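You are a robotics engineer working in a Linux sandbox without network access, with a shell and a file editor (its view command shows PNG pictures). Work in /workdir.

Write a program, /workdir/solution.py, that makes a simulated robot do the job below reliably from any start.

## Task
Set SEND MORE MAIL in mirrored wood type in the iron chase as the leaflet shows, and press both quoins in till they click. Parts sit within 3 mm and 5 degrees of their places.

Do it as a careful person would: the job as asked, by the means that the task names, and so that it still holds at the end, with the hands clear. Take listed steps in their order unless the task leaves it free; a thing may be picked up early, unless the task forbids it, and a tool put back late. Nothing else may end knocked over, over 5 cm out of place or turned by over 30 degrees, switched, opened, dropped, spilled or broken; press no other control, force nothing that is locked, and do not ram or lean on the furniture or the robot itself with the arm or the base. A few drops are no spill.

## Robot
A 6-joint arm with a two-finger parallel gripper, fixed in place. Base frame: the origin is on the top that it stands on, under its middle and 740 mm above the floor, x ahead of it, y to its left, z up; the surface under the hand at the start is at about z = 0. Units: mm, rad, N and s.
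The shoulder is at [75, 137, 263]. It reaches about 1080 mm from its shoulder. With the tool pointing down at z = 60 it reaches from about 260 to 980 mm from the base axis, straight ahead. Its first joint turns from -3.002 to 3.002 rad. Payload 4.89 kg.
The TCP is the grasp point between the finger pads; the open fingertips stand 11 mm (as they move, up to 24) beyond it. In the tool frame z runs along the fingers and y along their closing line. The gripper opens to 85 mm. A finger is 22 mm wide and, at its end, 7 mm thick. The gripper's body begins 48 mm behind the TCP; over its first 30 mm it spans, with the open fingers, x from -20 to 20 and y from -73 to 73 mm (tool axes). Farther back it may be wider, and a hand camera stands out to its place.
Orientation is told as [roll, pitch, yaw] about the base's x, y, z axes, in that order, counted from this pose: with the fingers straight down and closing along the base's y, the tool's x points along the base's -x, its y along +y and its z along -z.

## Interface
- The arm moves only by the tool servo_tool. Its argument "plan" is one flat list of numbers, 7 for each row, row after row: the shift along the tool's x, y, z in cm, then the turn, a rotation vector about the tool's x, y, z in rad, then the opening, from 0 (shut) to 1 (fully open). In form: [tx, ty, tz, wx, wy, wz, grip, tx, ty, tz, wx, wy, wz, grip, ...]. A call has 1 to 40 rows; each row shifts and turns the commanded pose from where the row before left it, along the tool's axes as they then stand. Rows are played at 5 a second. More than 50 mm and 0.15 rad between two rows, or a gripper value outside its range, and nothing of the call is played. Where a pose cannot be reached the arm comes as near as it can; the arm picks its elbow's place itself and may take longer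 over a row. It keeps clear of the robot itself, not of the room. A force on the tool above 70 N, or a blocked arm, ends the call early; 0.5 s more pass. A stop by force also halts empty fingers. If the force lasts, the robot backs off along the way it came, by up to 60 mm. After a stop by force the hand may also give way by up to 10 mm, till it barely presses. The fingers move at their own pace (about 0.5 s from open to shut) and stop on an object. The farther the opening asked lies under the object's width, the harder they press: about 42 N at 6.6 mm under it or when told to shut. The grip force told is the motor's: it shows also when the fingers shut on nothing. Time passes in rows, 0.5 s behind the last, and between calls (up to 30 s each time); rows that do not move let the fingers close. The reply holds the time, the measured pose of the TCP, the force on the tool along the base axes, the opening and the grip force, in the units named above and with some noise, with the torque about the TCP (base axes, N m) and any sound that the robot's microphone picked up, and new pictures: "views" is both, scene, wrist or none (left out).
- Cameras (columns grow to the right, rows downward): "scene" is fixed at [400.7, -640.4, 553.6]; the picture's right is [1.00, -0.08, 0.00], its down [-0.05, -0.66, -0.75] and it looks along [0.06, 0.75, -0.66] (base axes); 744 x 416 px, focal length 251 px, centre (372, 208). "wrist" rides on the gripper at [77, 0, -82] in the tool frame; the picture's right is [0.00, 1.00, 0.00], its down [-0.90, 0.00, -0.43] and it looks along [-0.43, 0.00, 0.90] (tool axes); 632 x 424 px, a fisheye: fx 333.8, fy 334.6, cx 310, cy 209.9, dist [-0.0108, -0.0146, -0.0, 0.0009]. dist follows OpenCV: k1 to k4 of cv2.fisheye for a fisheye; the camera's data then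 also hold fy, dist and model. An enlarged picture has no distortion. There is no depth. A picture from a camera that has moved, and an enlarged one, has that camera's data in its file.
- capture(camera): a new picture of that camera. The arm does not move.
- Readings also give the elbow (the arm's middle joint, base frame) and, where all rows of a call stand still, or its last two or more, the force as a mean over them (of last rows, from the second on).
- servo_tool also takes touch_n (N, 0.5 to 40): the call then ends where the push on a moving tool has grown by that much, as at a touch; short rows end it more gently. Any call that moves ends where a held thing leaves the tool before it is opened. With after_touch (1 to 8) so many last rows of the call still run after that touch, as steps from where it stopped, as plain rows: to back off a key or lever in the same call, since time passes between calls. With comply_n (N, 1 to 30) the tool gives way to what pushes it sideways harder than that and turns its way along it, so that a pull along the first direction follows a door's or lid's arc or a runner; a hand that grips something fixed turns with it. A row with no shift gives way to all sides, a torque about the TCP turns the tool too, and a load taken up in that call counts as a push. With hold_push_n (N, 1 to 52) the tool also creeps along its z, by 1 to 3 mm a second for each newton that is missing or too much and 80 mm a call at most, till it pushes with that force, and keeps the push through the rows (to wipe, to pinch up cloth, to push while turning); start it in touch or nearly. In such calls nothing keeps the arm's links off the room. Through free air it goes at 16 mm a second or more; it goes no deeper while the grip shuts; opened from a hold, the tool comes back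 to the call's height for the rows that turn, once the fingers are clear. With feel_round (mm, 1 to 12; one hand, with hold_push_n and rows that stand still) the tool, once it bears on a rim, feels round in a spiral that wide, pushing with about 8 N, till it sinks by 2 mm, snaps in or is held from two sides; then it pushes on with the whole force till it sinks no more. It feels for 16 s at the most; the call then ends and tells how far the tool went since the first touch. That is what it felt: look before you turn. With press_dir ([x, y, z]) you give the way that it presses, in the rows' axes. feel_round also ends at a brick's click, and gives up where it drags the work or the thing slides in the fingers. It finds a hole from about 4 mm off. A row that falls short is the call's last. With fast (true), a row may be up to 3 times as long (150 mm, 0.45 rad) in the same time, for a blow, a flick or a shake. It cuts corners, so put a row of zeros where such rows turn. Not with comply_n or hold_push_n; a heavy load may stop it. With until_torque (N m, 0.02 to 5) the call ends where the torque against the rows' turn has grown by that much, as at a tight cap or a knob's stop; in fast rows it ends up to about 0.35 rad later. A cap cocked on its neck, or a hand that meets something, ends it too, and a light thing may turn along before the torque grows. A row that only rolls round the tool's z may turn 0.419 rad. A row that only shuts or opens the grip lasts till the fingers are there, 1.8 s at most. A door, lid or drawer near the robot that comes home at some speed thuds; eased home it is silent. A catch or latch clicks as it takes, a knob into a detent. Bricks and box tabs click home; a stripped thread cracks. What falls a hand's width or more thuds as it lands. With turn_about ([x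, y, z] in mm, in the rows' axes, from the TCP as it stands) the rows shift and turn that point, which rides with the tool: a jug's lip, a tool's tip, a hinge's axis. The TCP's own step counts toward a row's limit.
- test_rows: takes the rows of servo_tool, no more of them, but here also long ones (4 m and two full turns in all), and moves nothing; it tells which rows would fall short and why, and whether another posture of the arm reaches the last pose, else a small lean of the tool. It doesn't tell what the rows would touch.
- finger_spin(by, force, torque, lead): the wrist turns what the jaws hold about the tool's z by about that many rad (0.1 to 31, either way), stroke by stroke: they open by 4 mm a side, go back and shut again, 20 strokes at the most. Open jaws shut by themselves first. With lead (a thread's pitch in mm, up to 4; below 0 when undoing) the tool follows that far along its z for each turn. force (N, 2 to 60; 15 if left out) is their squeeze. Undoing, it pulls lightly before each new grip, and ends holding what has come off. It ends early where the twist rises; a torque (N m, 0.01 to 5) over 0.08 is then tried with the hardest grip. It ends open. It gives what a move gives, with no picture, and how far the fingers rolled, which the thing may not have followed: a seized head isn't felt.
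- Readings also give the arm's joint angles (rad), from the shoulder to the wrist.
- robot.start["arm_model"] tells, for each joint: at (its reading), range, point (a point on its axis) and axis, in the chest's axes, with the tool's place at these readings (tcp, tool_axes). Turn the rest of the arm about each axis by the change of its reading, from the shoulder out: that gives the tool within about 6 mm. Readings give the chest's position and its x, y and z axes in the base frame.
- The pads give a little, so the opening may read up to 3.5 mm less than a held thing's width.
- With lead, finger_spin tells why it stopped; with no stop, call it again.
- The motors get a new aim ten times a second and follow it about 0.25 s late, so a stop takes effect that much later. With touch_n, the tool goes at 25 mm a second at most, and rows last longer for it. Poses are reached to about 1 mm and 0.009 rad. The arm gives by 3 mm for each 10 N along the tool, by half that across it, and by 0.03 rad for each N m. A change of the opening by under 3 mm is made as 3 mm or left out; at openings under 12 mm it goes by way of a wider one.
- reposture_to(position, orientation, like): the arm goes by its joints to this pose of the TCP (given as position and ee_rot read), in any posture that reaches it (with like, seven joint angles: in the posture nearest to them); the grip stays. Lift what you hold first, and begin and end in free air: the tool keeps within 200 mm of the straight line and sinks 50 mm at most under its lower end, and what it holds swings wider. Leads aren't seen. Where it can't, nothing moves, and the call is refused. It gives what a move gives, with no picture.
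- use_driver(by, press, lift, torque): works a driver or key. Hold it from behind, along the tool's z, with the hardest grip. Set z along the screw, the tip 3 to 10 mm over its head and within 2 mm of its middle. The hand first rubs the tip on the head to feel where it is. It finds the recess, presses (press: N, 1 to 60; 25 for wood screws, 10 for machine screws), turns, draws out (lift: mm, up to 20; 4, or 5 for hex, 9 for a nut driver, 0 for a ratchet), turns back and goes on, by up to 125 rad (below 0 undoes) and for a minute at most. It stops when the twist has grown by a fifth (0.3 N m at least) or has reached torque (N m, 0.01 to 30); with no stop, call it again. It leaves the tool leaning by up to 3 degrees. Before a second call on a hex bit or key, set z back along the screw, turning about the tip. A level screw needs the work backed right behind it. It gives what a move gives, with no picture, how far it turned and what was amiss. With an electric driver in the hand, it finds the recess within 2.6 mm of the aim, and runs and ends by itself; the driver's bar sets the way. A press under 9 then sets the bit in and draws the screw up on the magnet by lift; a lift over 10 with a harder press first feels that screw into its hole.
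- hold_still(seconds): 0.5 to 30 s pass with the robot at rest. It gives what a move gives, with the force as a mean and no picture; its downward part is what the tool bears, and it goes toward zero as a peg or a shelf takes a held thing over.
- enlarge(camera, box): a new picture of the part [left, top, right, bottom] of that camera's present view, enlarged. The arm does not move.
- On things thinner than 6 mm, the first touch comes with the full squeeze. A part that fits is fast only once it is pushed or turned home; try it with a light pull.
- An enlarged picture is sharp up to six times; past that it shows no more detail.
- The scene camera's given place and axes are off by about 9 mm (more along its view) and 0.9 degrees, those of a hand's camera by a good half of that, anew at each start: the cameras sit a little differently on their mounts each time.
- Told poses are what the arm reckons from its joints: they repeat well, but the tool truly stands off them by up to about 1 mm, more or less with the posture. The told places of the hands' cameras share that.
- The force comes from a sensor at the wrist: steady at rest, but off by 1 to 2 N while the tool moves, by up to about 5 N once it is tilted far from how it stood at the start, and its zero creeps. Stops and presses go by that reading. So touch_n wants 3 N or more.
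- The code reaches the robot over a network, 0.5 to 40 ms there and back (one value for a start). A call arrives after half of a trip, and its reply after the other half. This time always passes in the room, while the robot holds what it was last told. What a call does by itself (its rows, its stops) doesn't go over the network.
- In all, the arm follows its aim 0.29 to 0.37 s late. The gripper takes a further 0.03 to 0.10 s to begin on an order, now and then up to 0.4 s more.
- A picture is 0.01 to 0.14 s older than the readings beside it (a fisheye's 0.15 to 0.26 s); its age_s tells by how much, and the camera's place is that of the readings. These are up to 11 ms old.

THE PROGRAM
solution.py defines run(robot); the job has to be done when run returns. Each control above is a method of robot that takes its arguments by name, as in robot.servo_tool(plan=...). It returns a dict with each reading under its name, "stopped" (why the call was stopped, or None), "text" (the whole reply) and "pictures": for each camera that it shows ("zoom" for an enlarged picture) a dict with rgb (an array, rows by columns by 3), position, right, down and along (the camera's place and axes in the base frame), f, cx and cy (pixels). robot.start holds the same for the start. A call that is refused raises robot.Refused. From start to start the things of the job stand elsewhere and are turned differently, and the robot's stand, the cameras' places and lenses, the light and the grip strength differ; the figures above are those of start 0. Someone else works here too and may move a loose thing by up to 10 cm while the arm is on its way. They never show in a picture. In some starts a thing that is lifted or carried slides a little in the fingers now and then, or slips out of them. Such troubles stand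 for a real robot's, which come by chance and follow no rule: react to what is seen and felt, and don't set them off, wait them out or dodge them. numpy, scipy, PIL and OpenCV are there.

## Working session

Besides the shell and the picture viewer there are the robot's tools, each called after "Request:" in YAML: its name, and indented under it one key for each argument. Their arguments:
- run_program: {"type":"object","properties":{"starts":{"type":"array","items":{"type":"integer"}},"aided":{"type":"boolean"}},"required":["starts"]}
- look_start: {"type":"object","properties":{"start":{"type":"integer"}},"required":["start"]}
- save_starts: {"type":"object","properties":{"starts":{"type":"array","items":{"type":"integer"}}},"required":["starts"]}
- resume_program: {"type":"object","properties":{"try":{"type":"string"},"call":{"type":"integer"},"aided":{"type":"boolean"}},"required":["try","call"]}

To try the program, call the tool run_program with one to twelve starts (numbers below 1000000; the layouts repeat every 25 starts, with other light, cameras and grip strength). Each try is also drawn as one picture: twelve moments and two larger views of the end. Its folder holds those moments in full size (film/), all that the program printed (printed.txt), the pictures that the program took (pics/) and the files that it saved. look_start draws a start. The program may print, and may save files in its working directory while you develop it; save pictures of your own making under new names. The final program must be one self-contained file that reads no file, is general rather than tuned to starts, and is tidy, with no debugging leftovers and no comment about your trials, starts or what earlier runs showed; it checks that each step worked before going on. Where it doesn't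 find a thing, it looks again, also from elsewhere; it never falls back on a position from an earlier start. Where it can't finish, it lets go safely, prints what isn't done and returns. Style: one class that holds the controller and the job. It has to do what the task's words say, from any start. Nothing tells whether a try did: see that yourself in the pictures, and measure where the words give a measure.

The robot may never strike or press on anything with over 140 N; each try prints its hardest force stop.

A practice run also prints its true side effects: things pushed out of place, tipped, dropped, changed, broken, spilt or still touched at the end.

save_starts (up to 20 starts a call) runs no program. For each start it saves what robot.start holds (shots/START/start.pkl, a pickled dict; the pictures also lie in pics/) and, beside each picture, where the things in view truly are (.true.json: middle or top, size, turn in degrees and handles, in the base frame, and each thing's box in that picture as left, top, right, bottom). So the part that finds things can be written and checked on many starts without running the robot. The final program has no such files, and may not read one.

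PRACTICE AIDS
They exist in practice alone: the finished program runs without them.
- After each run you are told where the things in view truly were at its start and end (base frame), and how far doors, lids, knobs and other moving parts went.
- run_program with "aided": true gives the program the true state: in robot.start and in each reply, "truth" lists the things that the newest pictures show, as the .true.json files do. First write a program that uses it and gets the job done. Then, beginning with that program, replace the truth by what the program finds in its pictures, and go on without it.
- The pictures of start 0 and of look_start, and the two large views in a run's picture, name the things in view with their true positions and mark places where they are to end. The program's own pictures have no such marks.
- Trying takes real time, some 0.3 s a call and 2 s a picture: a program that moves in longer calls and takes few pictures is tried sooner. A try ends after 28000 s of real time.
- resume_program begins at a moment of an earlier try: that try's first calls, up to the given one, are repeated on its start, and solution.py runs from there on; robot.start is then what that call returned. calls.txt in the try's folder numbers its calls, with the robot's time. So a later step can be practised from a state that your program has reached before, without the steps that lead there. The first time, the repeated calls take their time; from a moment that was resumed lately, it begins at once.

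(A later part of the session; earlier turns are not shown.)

```bash
cd /workdir && cat src/00_head.py src/05_kit.py src/10_math.py
```

```text
"""Set SEND MORE MAIL in the iron chase as the leaflet shows, and lock it with both quoins.

Lengths are in mm, angles in rad. The chase's frame has its origin on the table under the middle of
the chase, x along the lines of type and y towards the leaflet. A part's own axes are those it has
in the finished forme.
"""
import re
from collections import Counter
from itertools import product
from types import SimpleNamespace as Record

import cv2
import numpy as np
from scipy.ndimage import gaussian_filter, map_coordinates, maximum_filter
from scipy.optimize import least_squares
from scipy.spatial.transform import Rotation

PI = np.pi
UP = np.array([0.0, 0.0, 1.0])
TOOL_DOWN = np.diag([-1.0, 1.0, -1.0])
FULL_OPENING = 85.0
PAD_HALF_WIDTH, FINGERTIP, FINGER = 11.0, 6.5, 11.7     # a finger is thicker above its tip
TIP_CLEARANCE, HOVER, LIFT = 1.8, 55.0, 36.0
CAMERA_PLACE = np.array([77.0, 0.0, -82.0])
CAMERA_TILT = 0.445
SURVEY_HEIGHT = 400.0
FINE_STEP = 0.35
PRESS_FORCE = 54.0

# The arm: where its first two axes cross, its links, and the offsets of its wrist.
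SHOULDER = np.array([60.0, 0.0, 263.0])
UPPER_ARM, FOREARM = 425.0, 392.0
WRIST_ASIDE, WRIST_LINK, TOOL_LENGTH = 134.0, 100.0, 242.0
HOUSING_ASIDE, HOUSING_RADIUS = 158.0, 60.0             # the shoulder's housing stands out to the arm's left
ROBOT_FOOT = np.array([0.0, -37, 0]), np.eye(3), np.array([145.0, 182, 102])    # middle, axes and half size

# The chase: half sizes of its opening, frame and bed plate, and the heights of its bed and rim.
INNER, OUTER, PLATE = np.array([66.5, 90.0]), np.array([80.2, 103.6]), np.array([92.5, 112.0])
BED, RIM = 6.0, 22.0

# The leaflet leans back on its stand, back to back with the stand of another kit.
STAND_HALF_WIDTH, STAND_HEIGHT, STAND_LEAN, STAND_DEPTH = 210.0, 261.0, 151.0, 225.0
STAND_SLOPE = np.array([0, STAND_LEAN, STAND_HEIGHT]) / np.hypot(STAND_LEAN, STAND_HEIGHT)
REAR_STAND_FOOT = 560.0

# Tints of the materials against the table's: log of red/green, of green/blue, and of green.
TINTS = {"table": [(0.0, 0.0, -0.2), (0.05, 0.08, -0.7)], "grey": [(0.03, -0.10, -0.4)],
         "wood": [(0.31, 0.43, -0.5), (0.26, 0.31, -0.7)], "dark": [(0.22, -0.02, -1.1), (0.12, -0.06, -0.7)],
         "pale": [(0.18, 0.20, 0.05)], "red": [(0.50, 0.23, -0.7)], "brass": [(0.28, 0.68, -0.4)]}

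# The letters' widths, and the outlines of their mirrored faces as x, y pairs in half millimetres.
LETTERS = {
    "S": (27, "-7 -39 -15 -35 -21 -28 -24 -19 -24 -8 -21 0 -16 6 -8 10 1 13 4 17 2 21 -3 21 -7 18 -7 13 -23 13 "
              "-23 20 -20 28 -14 35 -7 38 0 39 6 38 13 35 20 28 23 20 23 9 20 1 15 -5 8 -9 -3 -13 -6 -16 -4 -20 "
              "1 -21 6 -19 8 -12 24 -12 24 -19 21 -28 14 -35 6 -39"),
    "E": (24, "-21 -39 -21 -20 4 -20 4 -9 -17 -9 -17 10 4 10 4 20 -21 20 -21 39 21 39 21 -39"),
    "N": (32, "-29 -39 -29 39 -11 39 -11 6 11 39 29 39 29 -39 11 -39 11 -6 -11 -39"),
    "D": (31, "-14 -35 -24 -22 -28 0 -24 22 -14 35 2 39 28 39 28 -39 2 -39, 8 -19 8 19 -3 17 -7 12 -8 0 -7 -12 -3 -17"),
    "M": (35, "-32 -39 -32 39 -8 39 0 -1 8 39 32 39 32 -39 15 -39 15 -2 6 -39 -6 -39 -15 -2 -15 -39"),
    "O": (29, "0 -39 -10 -36 -18 -29 -24 -17 -26 0 -24 17 -18 29 -10 36 0 39 10 36 18 29 24 17 26 0 24 -17 18 -29 "
              "10 -36, 0 -20 6 -17 9 -7 9 7 6 17 0 20 -6 17 -9 7 -9 -7 -6 -17"),
    "R": (26, "-23 -39 -13 -7 -20 1 -23 10 -23 21 -18 32 -8 39 23 39 23 -39 6 -39 6 -11 3 -11 -6 -39, "
              "-4 8 6 7 6 21 -2 21 -6 15"),
    "A": (30, "27 -39 11 -39 8 -28 -8 -28 -11 -39 -27 -39 -9 39 9 39, 5 -10 0 14 -5 -10"),
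    "I": (13, "-10 -39 -10 39 10 39 10 -39"),
    "L": (22, "-19 -39 -19 -18 3 -18 3 39 19 39 19 -39")}

# The other parts' sizes and materials. A quoin is a steel block with a brass key on top.
BLANKS = {"spacer": ((14, 42, 16), "pale"), "reglet": ((114, 8.5, 16), "pale"),
          "side strip": ((17, 143, 16), "red"), "foot strip": ((131, 17, 16), "dark")}
QUOIN_BODY, QUOIN_KEY = (36, 18, 14), (24, 12, 8)
TYPE_LENGTH, TYPE_BODY, TYPE_FACE = 42.0, 20.0, 3.0
TYPE_TOP = BED + TYPE_BODY + TYPE_FACE
LINES = (("S", "E", "N", "D"), ("M", "O", "R", "E"), ("M", "A", "I", "L", "spacer"))



def unit(v):
    return v / np.maximum(np.linalg.norm(v, axis=-1, keepdims=True), 1e-9)


def dot(a, b):
    return np.sum(a * b, axis=-1)


def wrap(angle):
    return (angle + PI) % (2 * PI) - PI


def heading(angle):
    return np.stack([np.cos(angle), np.sin(angle), np.zeros_like(angle, float)], axis=-1)


def turn(axis, angle):
    """Rotation matrices about a unit axis."""
    vector = np.asarray(axis, float) * np.asarray(angle, float)[..., None]
    return Rotation.from_rotvec(vector.reshape(-1, 3)).as_matrix().reshape(vector.shape + (3,))


def turn_vector(matrix):
    return Rotation.from_matrix(matrix).as_rotvec()


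def spin(angle):
    return turn(UP, angle)


def yaw_of(axes):
    return np.arctan2(axes[1, 0], axes[0, 0])


def tool_axes(camera_side, pitch=0.0):
    """The hand pointing down, its camera to the given side; a pitch tips the fingers that way."""
    yaw = np.arctan2(-camera_side[1], -camera_side[0])
    return spin(yaw) @ TOOL_DOWN @ turn([0, 1, 0], pitch)


def tip_reach(opening):
    """How far the fingertips stand beyond the TCP."""
    return float(np.interp(opening, [0, 17, 30, 44, 60, 85], [24.1, 24.2, 23.6, 22.1, 19.2, 10.8]))


def corners(half):
    return np.array(list(product((-1, 1), repeat=3))) * half


def box_distance(points, centre, axes, half):
    """Signed distance from points to a box."""
    excess = np.abs((points - centre) @ axes) - half
    return np.linalg.norm(np.maximum(excess, 0), axis=-1) + np.minimum(excess.max(axis=-1), 0)


def stand_distance(points, stand):
    """Signed distance from points to a leaflet's stand, a wedge with its foot edge along x."""
    local = (points - stand.centre) @ stand.axes
    from_top = local[..., 1:] - [STAND_LEAN, STAND_HEIGHT]
    front, back = STAND_SLOPE[1:], unit(np.array([STAND_LEAN - STAND_DEPTH, STAND_HEIGHT]))
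    profile = np.where((from_top @ front > 0) & (from_top @ back > 0), np.linalg.norm(from_top, axis=-1),
                       np.maximum(from_top @ [-front[1], front[0]], from_top @ [back[1], -back[0]]))
    beside = np.abs(local[..., 0]) - STAND_HALF_WIDTH
    return np.hypot(np.maximum(profile, 0), np.maximum(beside, 0)) + np.minimum(np.maximum(profile, beside), 0)


def posture(position, axes):
    """The arm's angles and joint places for tool poses, given singly or as arrays."""
    fingers = axes[..., 2]
    wrist = position - TOOL_LENGTH * fingers
    offset = wrist - SHOULDER
    radius = np.maximum(np.hypot(offset[..., 0], offset[..., 1]), WRIST_ASIDE)
    base = np.arctan2(offset[..., 1], offset[..., 0]) - np.arcsin(WRIST_ASIDE / radius)
    ahead, aside = heading(base), heading(base + PI / 2)
    link = unit(np.cross(fingers, aside))
    across = np.cross(link, fingers)
    out, height = dot(offset - WRIST_LINK * link, ahead), (offset - WRIST_LINK * link)[..., 2]
    span = np.maximum(np.hypot(out, height), 1.0)
    rise = np.arctan2(height, out) + np.arccos(
        np.clip((UPPER_ARM ** 2 + span ** 2 - FOREARM ** 2) / (2 * UPPER_ARM * span), -1, 1))
    elbow = SHOULDER + UPPER_ARM * (np.cos(rise)[..., None] * ahead + np.sin(rise)[..., None] * UP)
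    angles = np.stack([base, np.arctan2(link[..., 2], dot(link, ahead)), np.arcsin(dot(fingers, aside)),
                       np.arctan2(dot(np.cross(across, axes[..., 1]), fingers), dot(across, axes[..., 1]))], -1)
    works = ((span < UPPER_ARM + FOREARM - 6) & (span > 190) & (out > 120)
             & (np.abs(angles) < [2.85, 1.45, 1.25, 2.97]).all(axis=-1))
    return Record(angles=angles, works=works, span=span, elbow=elbow, wrist=wrist, link=link, aside=aside)


def axes_at(angles):
    """The tool's axes for the angles that posture() gives: base, outward lean, side lean, roll."""
    return (spin(angles[..., 0]) @ turn([0, -1, 0], angles[..., 1]) @ turn([1, 0, 0], angles[..., 2])
            @ TOOL_DOWN @ spin(angles[..., 3]))


def hand_balls(opening):
    """Balls (x, y, z, radius) in the tool frame that cover the fingers, and the rest of the hand."""
    tip, gap = tip_reach(opening), opening / 2
    fingers, body = [], [(0, 0, -60, 30), (0, 0, -95, 42), (-25, 0, -95, 30), (83, 0, -93, 24), (55, 0, -100, 18)]
    for side in (-1, 1):
        fingers += [(x, side * (gap + 3.3), tip - 3.3, 3.6) for x in (-8.2, -4, 0, 4, 8.2)]
        fingers += [(x, side * (gap + 6.5), tip - back, 7) for x in (-4.5, 4.5) for back in (12, 20, 30)]
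        body += [(0, side * (gap + 16), tip - 48, 14), (0, side * (gap / 2 + 35), -52, 20),
                 (0, side * (gap / 2 + 30), -72, 22)]
    return np.array(fingers, float), np.array(body, float)


def arm_balls(position, axes):
    """Centres and radii of balls that cover the arm's links for an array of tool poses."""
    arm = posture(position, axes)
    fingers, aside = axes[..., 2], arm.aside
    knuckle = arm.wrist - WRIST_LINK * arm.link
    links = [(SHOULDER + HOUSING_ASIDE * aside, SHOULDER, HOUSING_RADIUS - 8, 1),
             (SHOULDER + 138 * aside, arm.elbow + 138 * aside, 52, 14),
             (arm.elbow + 138 * aside, arm.elbow - 10 * aside, 60, 5),
             (arm.elbow + 7 * aside, knuckle - 127 * aside, 44, 13),
             (knuckle - 150 * aside, knuckle, 43, 6),
             (knuckle - 25 * arm.link, arm.wrist, 43, 5),
             (arm.wrist - 25 * fingers, position - 125 * fingers, 44, 6)]
    centres = [a + (b - a) * t for a, b, _, count in links for t in np.linspace(0, 1, count)]
    radii = [radius for _, _, radius, count in links for _ in range(count)]
    return np.stack(centres, axis=-2), np.array(radii, float), arm.works


def stack(poses):
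    return np.array([pose[0] for pose in poses]), np.array([pose[1] for pose in poses])


def line(start, end, step=40.0):
    """Poses on the straight line between two (position, axes) pairs, the first left out."""
    vector = turn_vector(end[1] @ start[1].T)
    angle = np.linalg.norm(vector)
    count = int(max(1, np.ceil(np.linalg.norm(end[0] - start[0]) / step), np.ceil(angle / 0.12)))
    t = np.arange(1, count + 1) / count
    return start[0] + t[:, None] * (end[0] - start[0]), turn(unit(vector), t * angle) @ start[1]


def sweep(start, end):
    """Like line(), but turning the wrist's joints evenly, the long way round if need be."""
    first, last = posture(*start).angles, posture(*end).angles
    change = np.abs(last - first)
    angle = change[1] + change[2] + abs((last - first) @ [1, 0, 0, -1]) + 0.5 * change[0]
    count = int(max(1, np.ceil(np.linalg.norm(end[0] - start[0]) / 40), np.ceil(angle / 0.13)))
    t = np.arange(1, count + 1)[:, None] / count
    return start[0] + t * (end[0] - start[0]), axes_at(first + t * (last - first))


def halfway(positions, axes):
    """The poses in the middle between neighbouring ones."""
    turns = turn_vector(axes[1:] @ axes[:-1].transpose(0, 2, 1))
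    return (positions[1:] + positions[:-1]) / 2, Rotation.from_rotvec(turns / 2).as_matrix() @ axes[:-1]
```

```bash
cd /workdir && cat src/20_vision_math.py src/30_class.py
```

```text
def project(view, points):
    """Pixel indices (column, row) of points in a view."""
    local = (points - view.position) @ view.axes
    x, y, z = local[..., 0], local[..., 1], local[..., 2]
    if view.dist is None:
        scale = 1 / np.maximum(z, 1e-3)
    else:
        radius = np.maximum(np.hypot(x, y), 1e-9)
        angle = np.arctan2(radius, z)
        scale = angle * np.polyval(np.r_[view.dist[::-1], 1], angle ** 2) / radius
    return np.stack([view.fx * x * scale + view.cx - 0.5, view.fy * y * scale + view.cy - 0.5], axis=-1)


def remounted(view, mount):
    """The view with its camera shifted and turned from where it was told to be."""
    position, axes = view.told
    return Record(**{**vars(view), "position": position + axes @ mount[:3],
                     "axes": axes @ Rotation.from_rotvec(mount[3:]).as_matrix()})


def clear_of_hand(view, position, axes, opening):
    """The pixels of a hand camera's view that show the room."""
    free = np.ones(view.rgb.shape[:2], np.uint8)
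    if view.dist is not None:
        free = cv2.circle(0 * free, (int(view.cx), int(view.cy)), 335, 1, -1)
    ring = np.stack([np.cos(np.arange(12) * PI / 6), np.sin(np.arange(12) * PI / 6)], axis=-1)
    for *place, radius in np.concatenate(hand_balls(opening)):
        if place[0] < 40 and place[2] > -60:
            centre = position + axes @ place
            across = np.linalg.svd((centre - view.position)[None])[2][1:]
            outline = project(view, centre + 1.1 * radius * ring @ across)
            cv2.fillConvexPoly(free, np.clip(outline, -5000, 5000).astype(np.int32), 0)
    return free > 0


def sample(image, pixels):
    """Image values at pixel positions, linearly interpolated."""
    where = [pixels[..., 1], pixels[..., 0]]
    if image.ndim == 2:
        return map_coordinates(image, where, order=1, mode="nearest")
    return np.stack([map_coordinates(image[..., k], where, order=1, mode="nearest")
                     for k in range(image.shape[2])], axis=-1)


def is_seen(view, pixels):
    """Whether pixels lie in the picture and clear of the hand."""
    rows, columns = view.free.shape
    u, v = np.rint(pixels[..., 0]), np.rint(pixels[..., 1])
    inside = (u >= 1) & (u < columns - 1) & (v >= 1) & (v < rows - 1)
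    return inside & view.free[np.clip(v, 0, rows - 1).astype(int), np.clip(u, 0, columns - 1).astype(int)]


def level_grid(centre, yaw, size, step):
    """Points of a level rectangle; columns run along its x axis, rows along its y axis."""
    x, y = np.meshgrid(*[(np.arange(n) - (n - 1) / 2) * step for n in np.rint(np.array(size) / step).astype(int)])
    return np.asarray(centre, float) + x[..., None] * heading(yaw) + y[..., None] * heading(yaw + PI / 2)


def rectify(view, grid):
    """The view's colours on a grid of points, and where these are seen."""
    pixels = project(view, grid)
    seen = is_seen(view, pixels)
    pixels = np.clip(pixels, -10, 5000).astype(np.float32)
    return cv2.remap(view.rgb, pixels, None, cv2.INTER_LINEAR, borderMode=cv2.BORDER_REPLICATE), seen


def log_grey(rgb):
    return np.log(rgb.mean(axis=-1) + 8).astype(np.float32)


def chase_candidates(view, centre, size, step, yaws):
    """Places where a view shows a dark frame of the chase's size: (score, centre, yaw), best first."""
    found = []
    middle = (INNER + OUTER) / 2
    for yaw in yaws:
        grid = level_grid([centre[0], centre[1], 16], yaw, (size, size), step)
        rgb, seen = rectify(view, grid)
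        grey, sides = log_grey(rgb), []
        for axis in (0, 1):
            window = [max(1, int(6 / step))] * 2
            window[1 - axis] = int(1.8 * INNER[1 - axis] / step)
            band = cv2.blur(grey, tuple(window))
            band[cv2.blur(seen.astype(np.float32), tuple(window)) < 0.7] = np.nan
            for sign in (-1, 1):
                on, inside, outside = (np.roll(band, -sign * round((middle[axis] + shift) / step), 1 - axis)
                                       for shift in (0, -22, 22))
                sides.append(np.clip(np.nan_to_num(np.minimum(inside, outside) - on), -1, 0.6))
        score = (np.mean(sides, axis=0) + np.min(sides, axis=0)) / 2
        score = cv2.GaussianBlur(score, (0, 0), 1.0)
        peaks = np.argwhere((score == maximum_filter(score, int(60 / step))) & (score > 0.05))
        found += [(float(score[r, c]), grid[r, c] * [1, 1, 0], yaw) for r, c in peaks]
    kept = []
    for candidate in sorted(found, key=lambda c: -c[0]):
        if all(np.linalg.norm(candidate[1] - other[1]) > 60 for other in kept):
            kept.append(candidate)
    return kept


def chase_edges(eye, with_bed=False):
    """The frame's edges as seen from a place in the chase's frame: points, and normals towards the lighter side."""
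    points, normals = [], []
    for axis, sign in product((0, 1), (-1, 1)):
        offset = sign * eye[axis]
        edges = [(OUTER, RIM, 1, offset < OUTER[axis]), (INNER, RIM, -1, offset > INNER[axis]),
                 (INNER, RIM, 1, offset < INNER[axis] - 0.25 * eye[2] and not with_bed),
                 (OUTER, BED, 1, offset > OUTER[axis] and with_bed), (INNER, BED, -1, offset < INNER[axis] and with_bed)]
        for half, height, lighter, _ in filter(lambda edge: edge[3], edges):
            line = np.full((21, 3), height - 0.15)
            line[:, axis] = sign * half[axis]
            line[:, 1 - axis] = np.linspace(-0.85, 0.85, 21) * INNER[1 - axis]
            points.append(line)
            normals.append(np.tile(np.eye(3)[axis] * sign * lighter, (21, 1)))
    return np.concatenate(points), np.concatenate(normals)


def edge_pixels(view, image, points, normals, reach):
    """Where the image rises most steeply along each normal, and which of these places count."""
    shifts = np.linspace(-reach, reach, 41)
    pixels = project(view, points[:, None] + shifts[:, None] * normals[:, None])
    slope = gaussian_filter(sample(image, pixels), (0, 1.5), order=(0, 1), mode="nearest")
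    best = np.clip(slope.argmax(axis=1), 1, 39)
    before, peak, after = (slope[np.arange(len(best)), best + k] for k in (-1, 0, 1))
    fraction = np.clip((after - before) / np.maximum(2 * (2 * peak - before - after), 1e-9), -0.5, 0.5)
    shift = shifts[best] + fraction * (shifts[1] - shifts[0])
    good = is_seen(view, pixels).all(axis=1) & (best > 1) & (best < 39) & (peak > 0.15 * np.median(peak))
    return project(view, points + shift[:, None] * normals), good


def edge_misfit(view, points, normals, pixels):
    """How far found edge pixels lie from the edges through these points, in mm along the normals."""
    here = project(view, points)
    along = unit(project(view, points + np.cross(UP, normals)) - here)
    across = np.stack([-along[:, 1], along[:, 0]], axis=-1)
    return dot(pixels - here, across) / dot(project(view, points + normals) - here, across)


def sighting_misfit(view, sighting, centre, axes):
    points, normals, pixels = sighting
    return edge_misfit(view, centre + points @ axes.T, normals @ axes.T, pixels)


def sight_chase(view, chase, reach):
    """The chase's edges as found near where they are expected: points, normals and pixels."""
    points, normals = chase_edges((view.position - chase.centre) @ chase.axes)
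    reach += np.linalg.norm(view.position - chase.centre) / view.fx
    pixels, good = edge_pixels(view, log_grey(view.rgb), chase.centre + points @ chase.axes.T,
                               normals @ chase.axes.T, reach)
    return points[good], normals[good], pixels[good]


def match_chase(view, guess):
    """Where the chase's edges match a view best near a guess, and the share of them that does."""
    grey = cv2.GaussianBlur(log_grey(view.rgb), (0, 0), 1.0)
    points, normals = (column[::2] for column in chase_edges((view.position - guess.centre) @ guess.axes, True))
    pose = np.r_[guess.centre, yaw_of(guess.axes)]
    shifts = np.array(list(product(range(-8, 9), range(-8, 9), (-1, 0, 1), (-1, 0, 1))))
    for margin, step in ((4, [2.5, 2.5, 0, 0.11]), (3, [2.5, 2.5, 8, 0.04]), (2, [0.7, 0.7, 4, 0.015]),
                         (1.5, [0.3, 0.3, 2, 0.005])):
        poses = pose + shifts * step
        inside, outside = (project(view, poses[:, None, :3] + (points + s * normals) @ spin(-poses[:, 3]))
                           for s in (-margin, margin))
        contrast = np.clip((sample(grey, outside) - sample(grey, inside)) / 0.25, -1, 1) * is_seen(view, outside)
        pose = poses[contrast.mean(axis=1).argmax()]
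    return Record(centre=pose[:3], axes=spin(pose[3]), score=contrast.mean(axis=1).max())


def fit_mount(views, matches, chase, trust):
    """The camera's mount and the chase's place that explain the chase's edges in all views."""
    def misfit(p):
        centre = np.r_[p[6:8], chase.centre[2]]
        return np.concatenate([sighting_misfit(remounted(view, p[:6]), sighting, centre, spin(p[8]))
                               for view, sighting in zip(views, sightings)]
                              + [np.repeat((p - first) * weights, 100)])

    sightings = [sight_chase(view, match, 2.5) for view, match in zip(views, matches)]
    pose = first = np.r_[np.zeros(6), chase.centre[:2], yaw_of(chase.axes)]
    weights = np.r_[[0.002] * 3, [1] * 3, trust, trust, 150 * trust]
    for scale in (2.0, 0.6, 0.3):
        fit = least_squares(misfit, pose, loss="cauchy", f_scale=scale, x_scale=[1, 1, 1] + [0.005] * 3 + [1, 1, 0.01])
        pose = fit.x
        found = Record(centre=np.r_[pose[6:8], chase.centre[2]], axes=spin(pose[8]))
        sightings = [sight_chase(remounted(view, pose[:6]), found, 2.0) for view in views]
    return pose[:6], found, np.percentile(np.abs(fit.fun[:-900]), 70)


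def fit_stand(views, frame, poses):
    """The best match for a leaflet's white margin, near any of the poses (x, y, yaw) in a frame: (score, stand)."""
    tints = [cv2.GaussianBlur(np.log(view.rgb + 8), (0, 0), 0.8) for view in views]
    across, up = np.linspace(-200, 200, 24)[:, None] * [1, 0, 0], np.linspace(15, 285, 12)[:, None] * STAND_SLOPE
    points = np.concatenate([across, up + [STAND_HALF_WIDTH, 0, 0], up - [STAND_HALF_WIDTH, 0, 0]])
    inwards = np.repeat([STAND_SLOPE, [-1, 0, 0], [1, 0, 0]], [24, 12, 12], axis=0)
    poses = np.array(list(poses))
    for margin, step in ((6, [3, 2, 0.01]), (3, [1, 0.7, 0.003]), (2.5, [0, 0, 0])):
        axes = frame.axes @ spin(poses[:, 2])
        centres = frame.centre + (axes[:, :, :2] @ poses[:, :2, None])[..., 0]
        score = 0
        for view, tint in zip(views, tints):
            inside, outside = (project(view, centres[:, None] + (points + s * inwards) @ axes.transpose(0, 2, 1))
                               for s in (margin, -margin))
            change = sample(tint, inside) - sample(tint, outside)
            contrast = np.clip(change @ [10, -20, 10], -1, 1) + np.clip(2.5 * np.abs(change[..., 1]), 0, 0.5)
            score = score + (contrast * (is_seen(view, inside) & is_seen(view, outside))).mean(axis=1) / len(views)
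        best = score.argmax()
        poses = poses[best] + np.array(list(product(range(-4, 5), repeat=3))) * step
    return score[best], Record(centre=centres[best], axes=axes[best])


class Compositor:
    """Drives the robot, and sets the forme with it."""

    def __init__(self, robot):
        self.robot = robot
        self.reading = robot.start
        self.position, self.axes = self.measured()      # the pose that the arm was last told
        self.opening = FULL_OPENING                     # the opening that the fingers were last told
        self.mount = np.zeros(6)                        # how the hand camera sits off its given place
        self.table = 0.0
        self.chase = None
        self.stands = []
        self.tint = None                                # the table's tint
        self.lens = None                                # the hand camera's data, in the tool's frame
        self.loose = []                                 # the parts that are known to lie about
        self.forme = {}                                 # the parts that are set, by the number of their slot
        self.held = None                                # the part in the hand, in the tool's frame
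        self.locked = set()                             # the slots whose quoins have clicked home
        self.clicks = 0                                 # how many clicks have been heard
        self.lost = None                                # a part that has gone astray, as it was last known
        self.shunned = []                               # places where a part could not be laid down
        self.spread = []                                # places where parts have lain on the table
        self.random = np.random.default_rng(0)

    # ------------------------------------------------------------------ moving

    def measured(self):
        axes = Rotation.from_euler("xyz", self.reading["ee_rot"]).as_matrix() @ TOOL_DOWN
        return np.array(self.reading["position"], float), axes

    def rows(self, positions, axes):
        """The plan rows that lead from the present pose through the given ones."""
        from_positions = np.concatenate([[self.position], positions[:-1]])
        from_axes = np.concatenate([[self.axes], axes[:-1]])
        shifts = np.einsum("nji,nj->ni", from_axes, positions - from_positions) / 10
        turns = turn_vector(from_axes.transpose(0, 2, 1) @ axes)
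        return np.column_stack([shifts, turns, np.full(len(shifts), self.opening / FULL_OPENING)])

    def play(self, positions, axes, **options):
        """Moves through the poses. Returns why the arm stopped early, or None."""
        for first in range(0, len(positions), 40):
            leg, leg_axes = positions[first:first + 40], axes[first:first + 40]
            self.reading = self.robot.servo_tool(plan=self.rows(leg, leg_axes).ravel().tolist(), **options)
            position, measured_axes = self.measured()
            self.clicks += bool(re.search(r"heard:.*(snap|click)", self.reading["text"]))
            stopped = self.reading["stopped"]
            if not stopped:
                error, twist = position - leg[-1], turn_vector(measured_axes @ leg_axes[-1].T)
                trust = 1.0 if np.linalg.norm(error) > 1.6 else 0.3 * (np.linalg.norm(leg[-1] - self.position) > 12)
                self.position = leg[-1] + trust * error
                self.axes = measured_axes if np.linalg.norm(twist) > 0.014 else leg_axes[-1]
            elif "row's line" in stopped and np.allclose(leg_axes, self.axes):
                way = unit(leg[-1] - self.position)
                self.position = self.position + way * dot(position - self.position, way)
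                return stopped
            else:
                self.position, self.axes = position, measured_axes
                return stopped
        return None

    def move(self, position, axes=None, step=40.0, **options):
        """Goes in a straight line. Returns why the arm stopped early, or None."""
        end = (position, self.axes if axes is None else axes)
        return self.play(*line((self.position, self.axes), end, step), **options)

    def rest(self, rows=1):
        return self.play(np.tile(self.position, (rows, 1)), np.tile(self.axes, (rows, 1, 1)))

    def touch(self, shift, force=3.0):
        """Goes slowly by the shift till something is felt. Returns whether it was."""
        return self.move(self.position + shift, step=2.0, touch_n=force) is not None

    def set_opening(self, opening):
        if opening != self.opening:
            self.opening = opening
            self.rest()

    # ------------------------------------------------------------------ keeping clear

    def in_chase(self, x, y, z):
        return self.chase.centre + self.chase.axes @ [x, y, z]

    def local(self, points):
        return (points - self.chase.centre) @ self.chase.axes

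    def stand_distance(self, points):
        """Distance from points to the leaflet stands; till they are found, to wherever they might be."""
        if not self.stands:
            return points[..., 2] - STAND_HEIGHT + 200 * (np.hypot(points[..., 0], points[..., 1]) < 260)
        return np.min([stand_distance(points, stand) for stand in self.stands], axis=0)

    def fixtures(self):
        """Boxes (centre, axes, half size) for the robot's foot plate and the chase."""
        boxes = [ROBOT_FOOT]
        if self.chase is not None:
            boxes.append((self.chase.centre, self.chase.axes, np.r_[PLATE, BED]))
            for axis, sign in product((0, 1), (-1, 1)):
                centre, half = np.zeros(3), np.r_[OUTER, RIM]
                centre[axis], half[axis] = sign * (OUTER + INNER)[axis] / 2, (OUTER - INNER)[axis] / 2
                boxes.append((self.in_chase(*centre), self.chase.axes, half))
        return boxes

    def known(self):
        return self.loose + list(self.forme.values())

    def obstacles(self, but=None):
        return self.fixtures() + [box for part in self.known() if part is not but for box in boxes_of(part)]

    def slack(self, positions, axes, opening=None, laden=True, but=None):
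        """For each pose, the room that the arm, the hand and what it holds have to spare."""
        fingers, body = hand_balls(self.opening if opening is None else opening)
        balls = [fingers + [0, 0, 0, 0.5], body + [0, 0, 0, 3]]
        if laden and self.held is not None:
            balls.append(np.c_[outline_of(self.held), np.full(len(self.held.kind.outline), 2.0)])
        balls = np.concatenate(balls)
        links, link_radii, works = arm_balls(positions, axes)
        centres = np.concatenate([positions[:, None] + balls[:, :3] @ axes.transpose(0, 2, 1), links], axis=1)
        radii = np.r_[balls[:, 3], link_radii + 2]
        gap = np.minimum(centres[..., 2] - self.table, self.stand_distance(centres) - 3)
        low = centres[..., 2] - radii < 160
        points, nearest = centres[low], gap[low]
        for centre, box_axes, half in self.obstacles(but):
            near = np.abs(points - centre).max(axis=1) < np.linalg.norm(half) + 90
            nearest[near] = np.minimum(nearest[near], box_distance(points[near], centre, box_axes, half))
        gap[low] = nearest
        return np.where(works, (gap - radii).min(axis=1), -100.0)

    def route(self, start, end):
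        """Poses that lead from one pose to another with room to spare, or None."""
        def is_clear(positions, axes):
            away = np.minimum(*(np.linalg.norm(positions - pose[0], axis=1) for pose in (start, end)))
            return (self.slack(positions, axes) >= np.maximum(needed, np.minimum(needed + away / 8, 2.0))).all()

        needed = min(10.0, self.slack(*stack([start, end])).min() - 0.5)
        lowest = max(start[0][2], end[0][2])
        for attempt in range(400):
            height = lowest + (0, 25, 60, 130, 220, 330)[attempt % 6] * (1 - lowest / 520)
            stops = [start] + [(np.r_[p[:2], height], a) for p, a in (start, end)] + [end]
            if attempt >= 3 and attempt not in (9, 10, 11):
                spread = self.random.normal(size=(2, 3)) * [1, 1, 0.3] * min(60 + 3 * attempt, 220)
                angles = np.linspace(posture(*start).angles, posture(*end).angles, 5)[[1, 3]]
                angles[:, 1:3] *= self.random.random()
                places = np.linspace(stops[1][0], stops[2][0], 5)[[1, 3]] + spread
                stops[2:2] = zip(places, axes_at(angles))
                if attempt % 4 == 0:
                    stops = stops[:1] + stops[2:4] + stops[5:]
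            legs = [sweep(a, b) for a, b in zip(stops, stops[1:])]
            positions, axes = (np.concatenate(column) for column in zip(*legs))
            if is_clear(positions, axes) and is_clear(*halfway(positions, axes)):
                return positions, axes
        return None

    def travel_to_any(self, poses):
        """Goes to the first of the poses to which there is a clear way, and rests there. Returns whether it did."""
        for pose in poses[:4]:
            path = self.route((self.position, self.axes), pose)
            if path is not None:
                stopped = self.play(*(np.concatenate([column, column[-1:], column[-1:]]) for column in path))
                if stopped:
                    raise RuntimeError("the arm was stopped on its way: " + stopped)
                return True
        return False

    def travel(self, position, axes):
        if not self.travel_to_any([(position, axes)]):
            raise RuntimeError("there is no clear way for the arm")
```

```bash
cd /workdir && cat src/25_parts.py
```

```text
def describe(name):
    """A kind of part: its blocks (middle, half size, material) about the middle of its body, and its face."""
    face, upper = [], None
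    if name in LETTERS:
        width, outlines = LETTERS[name]
        body, material = (width, TYPE_LENGTH, TYPE_BODY), "wood"
        upper = (width - 3, TYPE_LENGTH - 3, TYPE_FACE), "ink"
        face = [np.array(outline.split(), float).reshape(-1, 2) / 2 for outline in outlines.split(",")]
    elif name in BLANKS:
        body, material = BLANKS[name]
    else:
        body, material, upper = QUOIN_BODY, "steel", (QUOIN_KEY, "brass")
    half = np.array(body) / 2
    blocks = [(np.zeros(3), half, material)]
    if upper:
        blocks.append((UP * (half[2] + upper[0][2] / 2), np.array(upper[0]) / 2, upper[1]))
    alike = [np.eye(3)] + [spin(PI)] * (name not in LETTERS or name in "NOI")
    if name in BLANKS:
        alike += [turn([1, 0, 0], PI), turn([0, 1, 0], PI)]
    points = np.concatenate([middle + corners(size) for middle, size, _ in blocks])
    along = np.eye(3)[half.argmax()]
    rings = [corners(half * (1 - along)) + t * half * along for t in np.linspace(-0.8, 0.8, int(half.max() / 6))]
    outline = np.unique(np.concatenate([points] + rings), axis=0)
    return Record(name=name, half=half, blocks=blocks, face=face, alike=alike, corners=points, outline=outline,
                  radius=np.linalg.norm(points, axis=1).max())


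KINDS = {name: describe(name) for name in [*LETTERS, *BLANKS, "quoin"]}

# The ways to lie on a level top: upright, on either long side, on either end, and face down.
RESTS = [np.eye(3), turn([1, 0, 0], PI / 2), turn([1, 0, 0], -PI / 2), turn([0, 1, 0], PI / 2),
         turn([0, 1, 0], -PI / 2), turn([1, 0, 0], PI)]


def lay_out():
    """The slots of the forme in the leaflet's order: the kind of part, and its middle in the chase's frame."""
    slots, top = [], INNER[1]

    def add(name, x, y):
        slots.append(Record(number=len(slots), kind=KINDS[name], centre=np.array([x, y, BED + KINDS[name].half[2]])))

    for names in (LINES[0], ["reglet"], LINES[1], ["reglet"], LINES[2]):
        right = INNER[0]
        for name in names:
            add(name, right - KINDS[name].half[0], top - KINDS[name].half[1])
            right -= 2 * KINDS[name].half[0]
        top -= 2 * KINDS[names[0]].half[1]
    add("side strip", (right - INNER[0]) / 2, INNER[1] - KINDS["side strip"].half[1])
    add("foot strip", 0.0, top - KINDS["foot strip"].half[1])
    top -= 2 * KINDS["foot strip"].half[1]
    for sign in (1, -1):
        add("quoin", sign * INNER[0] / 2, (top - INNER[1]) / 2)
    return slots


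SLOTS = lay_out()
LINE_ENDS = (3, 8, 14)


def flips_needed(kind, up, depth=3):
    """How many quarter turns in the hand bring a part upright, given its axis that points up."""
    if any((alike @ up)[2] > 0.9 for alike in kind.alike):
        return 0
    if depth == 0:
        return 9
    closings = [axis for axis, half in zip(np.eye(3), kind.half) if abs(axis @ up) < 0.5 and half < 30]
    return 1 + min(flips_needed(kind, sign * np.cross(axis, up), depth - 1) for axis in closings for sign in (1, -1))


def usual_rests(kind):
    return {"reglet": RESTS[1:2], "quoin": RESTS[:2]}.get(kind.name, RESTS[:1])


def all_rests(kind):
    return [RESTS[k] for k in ((0, 1, 3) if kind.name in BLANKS else (0, 1, 3, 5) if kind.name == "quoin" else range(6))]


def resting(kind, axes, place, floor):
    """A part that lies above a place on a level floor."""
    return Record(kind=kind, axes=axes, centre=np.r_[place[:2], floor - (kind.corners @ axes[2]).min()])


def moved(part, shift=0.0, rotation=None):
    return Record(**{**vars(part), "centre": part.centre + shift,
                     "axes": part.axes if rotation is None else rotation @ part.axes})


def levelled(axes):
    """The nearest axes of which one stands upright."""
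    up = axes[:, np.abs(axes[2]).argmax()]
    up = up * np.sign(up[2])
    return turn(unit(np.cross(up, UP)), np.arccos(min(up[2], 1.0))) @ axes


def in_hand(part, grip):
    """A part's pose in the frame of the tool that grips it."""
    return Record(kind=part.kind, centre=(part.centre - grip.position) @ grip.axes, axes=grip.axes.T @ grip.part_axes)


def setting_way(kind):
    """How a part is held to be set: the axis that the fingers close along, its width there, the place of
    the fingertips in its frame, and how far short of its slot it is let down."""
    half = kind.half
    clear_of_neighbour = min(0.0, half[0] - PAD_HALF_WIDTH - 2)
    closing, tips, short = {"reglet": (1, (0, 0, 4), 18), "spacer": (1, (clear_of_neighbour, 0, 4), 17),
                            "side strip": (0, (0, -27, 10.5), 10), "foot strip": (1, (0, 0, 10.5), 9),
                            "quoin": (1, (0, 0, 17), 0)}.get(kind.name, (1, (clear_of_neighbour, 0, 11.5), 11))
    width = QUOIN_KEY[1] if kind.name == "quoin" else 2 * half[closing]
    return Record(closing=closing, width=width, tips=np.array(tips, float) - half[2] * UP, short=short)


def points_of(part):
    return part.centre + part.kind.corners @ part.axes.T


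def outline_of(part):
    return part.centre + part.kind.outline @ part.axes.T


def is_askew(part):
    return getattr(part, "askew", False)


def boxes_of(part):
    return [(part.centre + part.axes @ middle, part.axes, half) for middle, half, _ in part.kind.blocks]


def tint_of(rgb):
    red, green, blue = np.moveaxis(np.log(rgb + 4), -1, 0)
    return np.stack([red - green, green - blue, green], axis=-1)


def table_tint(view, expected):
    """The tint that the table has in this view's light."""
    tints = tint_of(cv2.blur(view.rgb, (5, 5))[::5, ::5][view.free[::5, ::5]])
    off = tints - expected
    near = (np.abs(off) < [0.08, 0.09, 1.0]).all(axis=1) & (off[:, 1] - off[:, 0] > -0.07)
    return np.median(tints[near], axis=0) if near.mean() > 0.1 else expected


def make_canvas(view, centre, size, step, axes=None):
    """A view laid onto a plane, with how well each point of it matches each material, from -1 to 1."""
    axes = np.eye(3) if axes is None else axes
    span = (np.arange(int(size / step)) - int(size / step) // 2) * step
    rgb, seen = rectify(view, centre + span[:, None] * axes[:, 0] + span[:, None, None] * axes[:, 1])
    tints = tint_of(cv2.GaussianBlur(rgb, (0, 0), 0.8)) - view.tint.astype(np.float32)
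    distances = np.stack([np.min([(tints - np.float32(tint)) ** 2 @ np.float32([1, 0.6, 0.004]) for tint in samples], 0)
                          for samples in TINTS.values()]) ** 0.5
    nearest, second = np.partition(distances, 1, axis=0)[:2]
    margins = np.clip((np.where(distances == nearest, second, nearest) - distances) / 0.03, -1, 1)
    matches = dict(zip(TINTS, margins))
    matches["ink"] = np.where(np.maximum(matches["dark"], matches["grey"]) > 0, matches["dark"].clip(0.4), matches["dark"])
    warm = np.max([matches[name] for name in ("wood", "pale", "brass", "dark")], axis=0)
    matches["steel"] = np.maximum(matches["grey"], np.minimum(warm, 0.1))       # bright metal mirrors what is near
    matches["brass"] = np.maximum(matches["brass"], np.minimum(warm, 0.0))
    matches["wood"] = np.maximum(matches["wood"], np.minimum(matches["pale"], 0.0))
    return Record(eye=view.position, corner=centre + span[0] * (axes[:, 0] + axes[:, 1]), axes=axes, step=step,
                  seen=seen, matches={name: (match * seen).astype(np.float32) for name, match in matches.items()})


def on_canvas(canvas, points):
    """Where points appear on a canvas, as (column, row)."""
    eye, local = (canvas.eye - canvas.corner) @ canvas.axes, (points - canvas.corner) @ canvas.axes
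    return (eye[:2] + (local[:, :2] - eye[:2]) * (eye[2] / (eye[2] - local[:, 2:]))) / canvas.step


def paint(canvas, part, tops_only=False):
    """How a part would look on a canvas: a layer for each of its blocks, and the place of their first pixel."""
    kind = part.kind
    outline = on_canvas(canvas, points_of(part))
    first = np.floor(outline.min(axis=0)).astype(int) - 1
    layers = np.zeros((*np.ceil(outline.max(axis=0) - first + 2).astype(int).clip(1, 2000)[::-1], 2), np.uint8)
    eye = (canvas.eye - part.centre) @ part.axes

    def fixed(points):
        return np.rint((on_canvas(canvas, part.centre + points @ part.axes.T) - first) * 16).astype(np.int32)

    for k in sorted(range(len(kind.blocks)), reverse=bool(eye[2] < kind.half[2])):
        middle, half, material = kind.blocks[k]
        points, colour = middle + corners(half), 255.0 * np.eye(2)[k]
        top = points[(points - middle) @ part.axes[2] > 0]
        if k and kind.face and eye[2] > 0.3 * np.linalg.norm(eye):
            for height in middle[2] + half[2] * np.array([-1, 0, 1]):
                cv2.fillPoly(layers, [fixed(np.c_[loop, np.full(len(loop), height)]) for loop in kind.face],
                             colour, cv2.LINE_AA, 4)
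            continue
        if not tops_only:
            faint = 0.06 if material == "steel" else 1.0
            cv2.fillConvexPoly(layers, cv2.convexHull(fixed(points)), faint * colour, cv2.LINE_AA, 4)
        if tops_only or material == "steel":
            cv2.fillConvexPoly(layers, cv2.convexHull(fixed(top)), colour, cv2.LINE_AA, 4)
    return layers.astype(np.float32) / 255, first


def cut_out(image, first, shape):
    """The piece of an image that begins at (column, row), with zeros where it overhangs."""
    shift = np.float32([[1, 0, -first[0]], [0, 1, -first[1]]])
    return cv2.warpAffine(image, shift, shape[1::-1], flags=cv2.INTER_NEAREST)


def silhouette(canvas, part, margin):
    """The places of a canvas that a part covers, with a margin round it."""
    mask = np.zeros(canvas.seen.shape, np.uint8)
    outline = on_canvas(canvas, points_of(part))
    hull = cv2.convexHull(np.rint(np.clip(outline, -5000, 5000)).astype(np.int32))
    cv2.fillConvexPoly(mask, hull, 1)
    cv2.polylines(mask, [hull], True, 1, 1 + int(2 * margin / canvas.step))
    return mask > 0


def erase(canvas, part):
    """Takes out of a canvas what a known part accounts for."""
    layers, first = paint(canvas, part)
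    explained = np.zeros(canvas.seen.shape, bool)
    for k, (_, _, material) in enumerate(part.kind.blocks):
        layer = cv2.dilate(cut_out(np.ascontiguousarray(layers[..., k]), -first, canvas.seen.shape), np.ones((7, 7)))
        explained |= (layer > 0.1) & (canvas.matches[material] > -0.2)
    for match in canvas.matches.values():
        match[explained] = -0.2


def agreement(canvas, part, tops_only=False):
    """The area on which a canvas bears a part out less that on which it does not, and the part's whole area."""
    layers, first = paint(canvas, part, tops_only)
    score = sum(float(np.sum(layers[..., k] * cut_out(canvas.matches[material], first, layers.shape)))
                for k, (_, _, material) in enumerate(part.kind.blocks))
    return score * canvas.step ** 2, float(layers.sum()) * canvas.step ** 2


def seen_area(canvas, part):
    layers, first = paint(canvas, part)
    return float(np.sum(layers.sum(axis=-1) * cut_out(canvas.seen.astype(np.float32), first, layers.shape))) * canvas.step ** 2


def is_fragment(canvas, part):
    """Whether what looks like a plain part is a piece of something bigger."""
    shifts = [s * half * axis for axis, half in zip(part.axes.T, part.kind.half) for s in (-0.5, 0.5) if abs(axis[2]) < 0.5]
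    return part.kind.name in BLANKS and max(agreement(canvas, moved(part, s))[0] for s in shifts) > 0.88 * part.score


def rated(canvases, part, tops_only=False):
    """A part with its score on some canvases, and the share of the best possible score that this is."""
    score, area = np.sum([agreement(canvas, part, tops_only) for canvas in canvases], axis=0)
    return Record(**{**vars(part), "score": score, "quality": score / max(area, 1.0)})


def best_of(parts):
    return max(filter(None, parts), key=lambda part: part.score, default=None)


def refine(canvases, part, shifts, pivots, reach=1.6, tops_only=False):
    """The best pose near a part's, shifting it along some directions and turning it about others."""
    part = rated(canvases, part, tops_only)
    for step in reach / 2.0 ** np.arange(int(np.log2(reach / 0.1)) + 1):
        changes = [(s * step * shift, None) for shift in shifts for s in (1, -1)]
        levers = [np.linalg.norm(np.cross(part.kind.corners, pivot @ part.axes), axis=1).max() for pivot in pivots]
        changes += [(0.0, turn(pivot, s * step / lever)) for pivot, lever in zip(pivots, levers) for s in (1, -1)]
        for _ in range(6):
            before = part
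            for change in changes:
                part = best_of([part, rated(canvases, moved(part, *change), tops_only)])
            if part is before:
                break
    return part


def refine_lying(canvas, part, reach=1.6, tops_only=False):
    level = levelled(part.axes).T[np.argsort(np.abs(part.axes[2]))[:2]]
    return refine([canvas], part, level, [UP], reach, tops_only)


def fit_freely(canvases, place, kind, floors):
    """The pose, level or not, that explains canvases seen from several sides best; or None."""
    guesses = [identify(canvas, place, 22.0, floor, [kind], lambda _: [rest])
               for canvas, floor, rest in product(canvases, (floors[0], floors[0] + 12), all_rests(kind))]
    guesses = sorted((rated(canvases, guess) for guess in guesses if guess), key=lambda guess: -guess.score)
    distinct = []
    for guess in guesses:
        if all(np.trace(guess.axes.T @ other.axes) < 2.9 for other in distinct):
            distinct.append(guess)
    found = best_of(refine(canvases, guess, np.eye(3), guess.axes.T, 6.4) for guess in distinct[:8])
    if found is None:
        return None
    found = refine(canvases, found, found.axes.T, found.axes.T, 3.2)
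    level = levelled(found.axes)
    lying = best_of(refine(canvases, resting(kind, level, found.centre, floor), np.eye(3)[:2], [UP]) for floor in floors)
    return lying if lying.quality > found.quality - 0.05 else Record(**vars(found), askew=True)


def identify(canvas, place, reach, floor, kinds, rests):
    """The part that best explains a level canvas within reach of a place, or None."""
    shrink = max(1, round(1.5 / canvas.step))
    coarse = Record(**{**vars(canvas), "step": canvas.step * shrink,
                       "corner": canvas.corner + (shrink - 1) / 2 * canvas.step * np.array([1, 1, 0])})
    matches = {name: cv2.resize(match, None, fx=1 / shrink, fy=1 / shrink, interpolation=cv2.INTER_AREA)
               for name, match in canvas.matches.items()}
    margin, found = int(reach / coarse.step) + 1, []
    near = np.rint(on_canvas(coarse, place[None])[0]).astype(int) - margin - 6
    amounts = {name: cut_out(match.clip(0), near, (2 * margin + 12,) * 2).sum() * coarse.step ** 2
               for name, match in matches.items()}
    for kind in kinds:
        if amounts["brass" if kind.name == "quoin" else kind.blocks[0][2]] < 12:
            continue
        for rest in rests(kind):
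            trials = []
            full_turn = not any(np.allclose(spin(PI) @ rest, rest @ alike) for alike in kind.alike)
            for yaw in np.arange(0, PI * (1 + full_turn), 4.0 / kind.radius):
                part = resting(kind, spin(yaw) @ rest, place, floor)
                layers, first = paint(coarse, part)
                scores = sum(cv2.matchTemplate(cut_out(matches[material], first - margin, tuple(np.add(layers.shape, 2 * margin))),
                                               np.ascontiguousarray(layers[..., k]), cv2.TM_CCORR)
                             for k, (_, _, material) in enumerate(kind.blocks))
                _, score, _, (column, row) = cv2.minMaxLoc(scores)
                nearer = 1 - (part.centre[2] - canvas.corner[2]) / (canvas.eye[2] - canvas.corner[2])
                trials.append((score, moved(part, np.r_[column - margin, row - margin, 0] * coarse.step * nearer)))
            found.append(max(trials, key=lambda trial: trial[0]))
    finalists = [refine_lying(canvas, part) for _, part in sorted(found, key=lambda trial: -trial[0])[:4]]
    finalists += [refine_lying(canvas, moved(part, rotation=spin(PI))) for part in finalists[:2] if part.kind.face]
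    return best_of(finalists)
```

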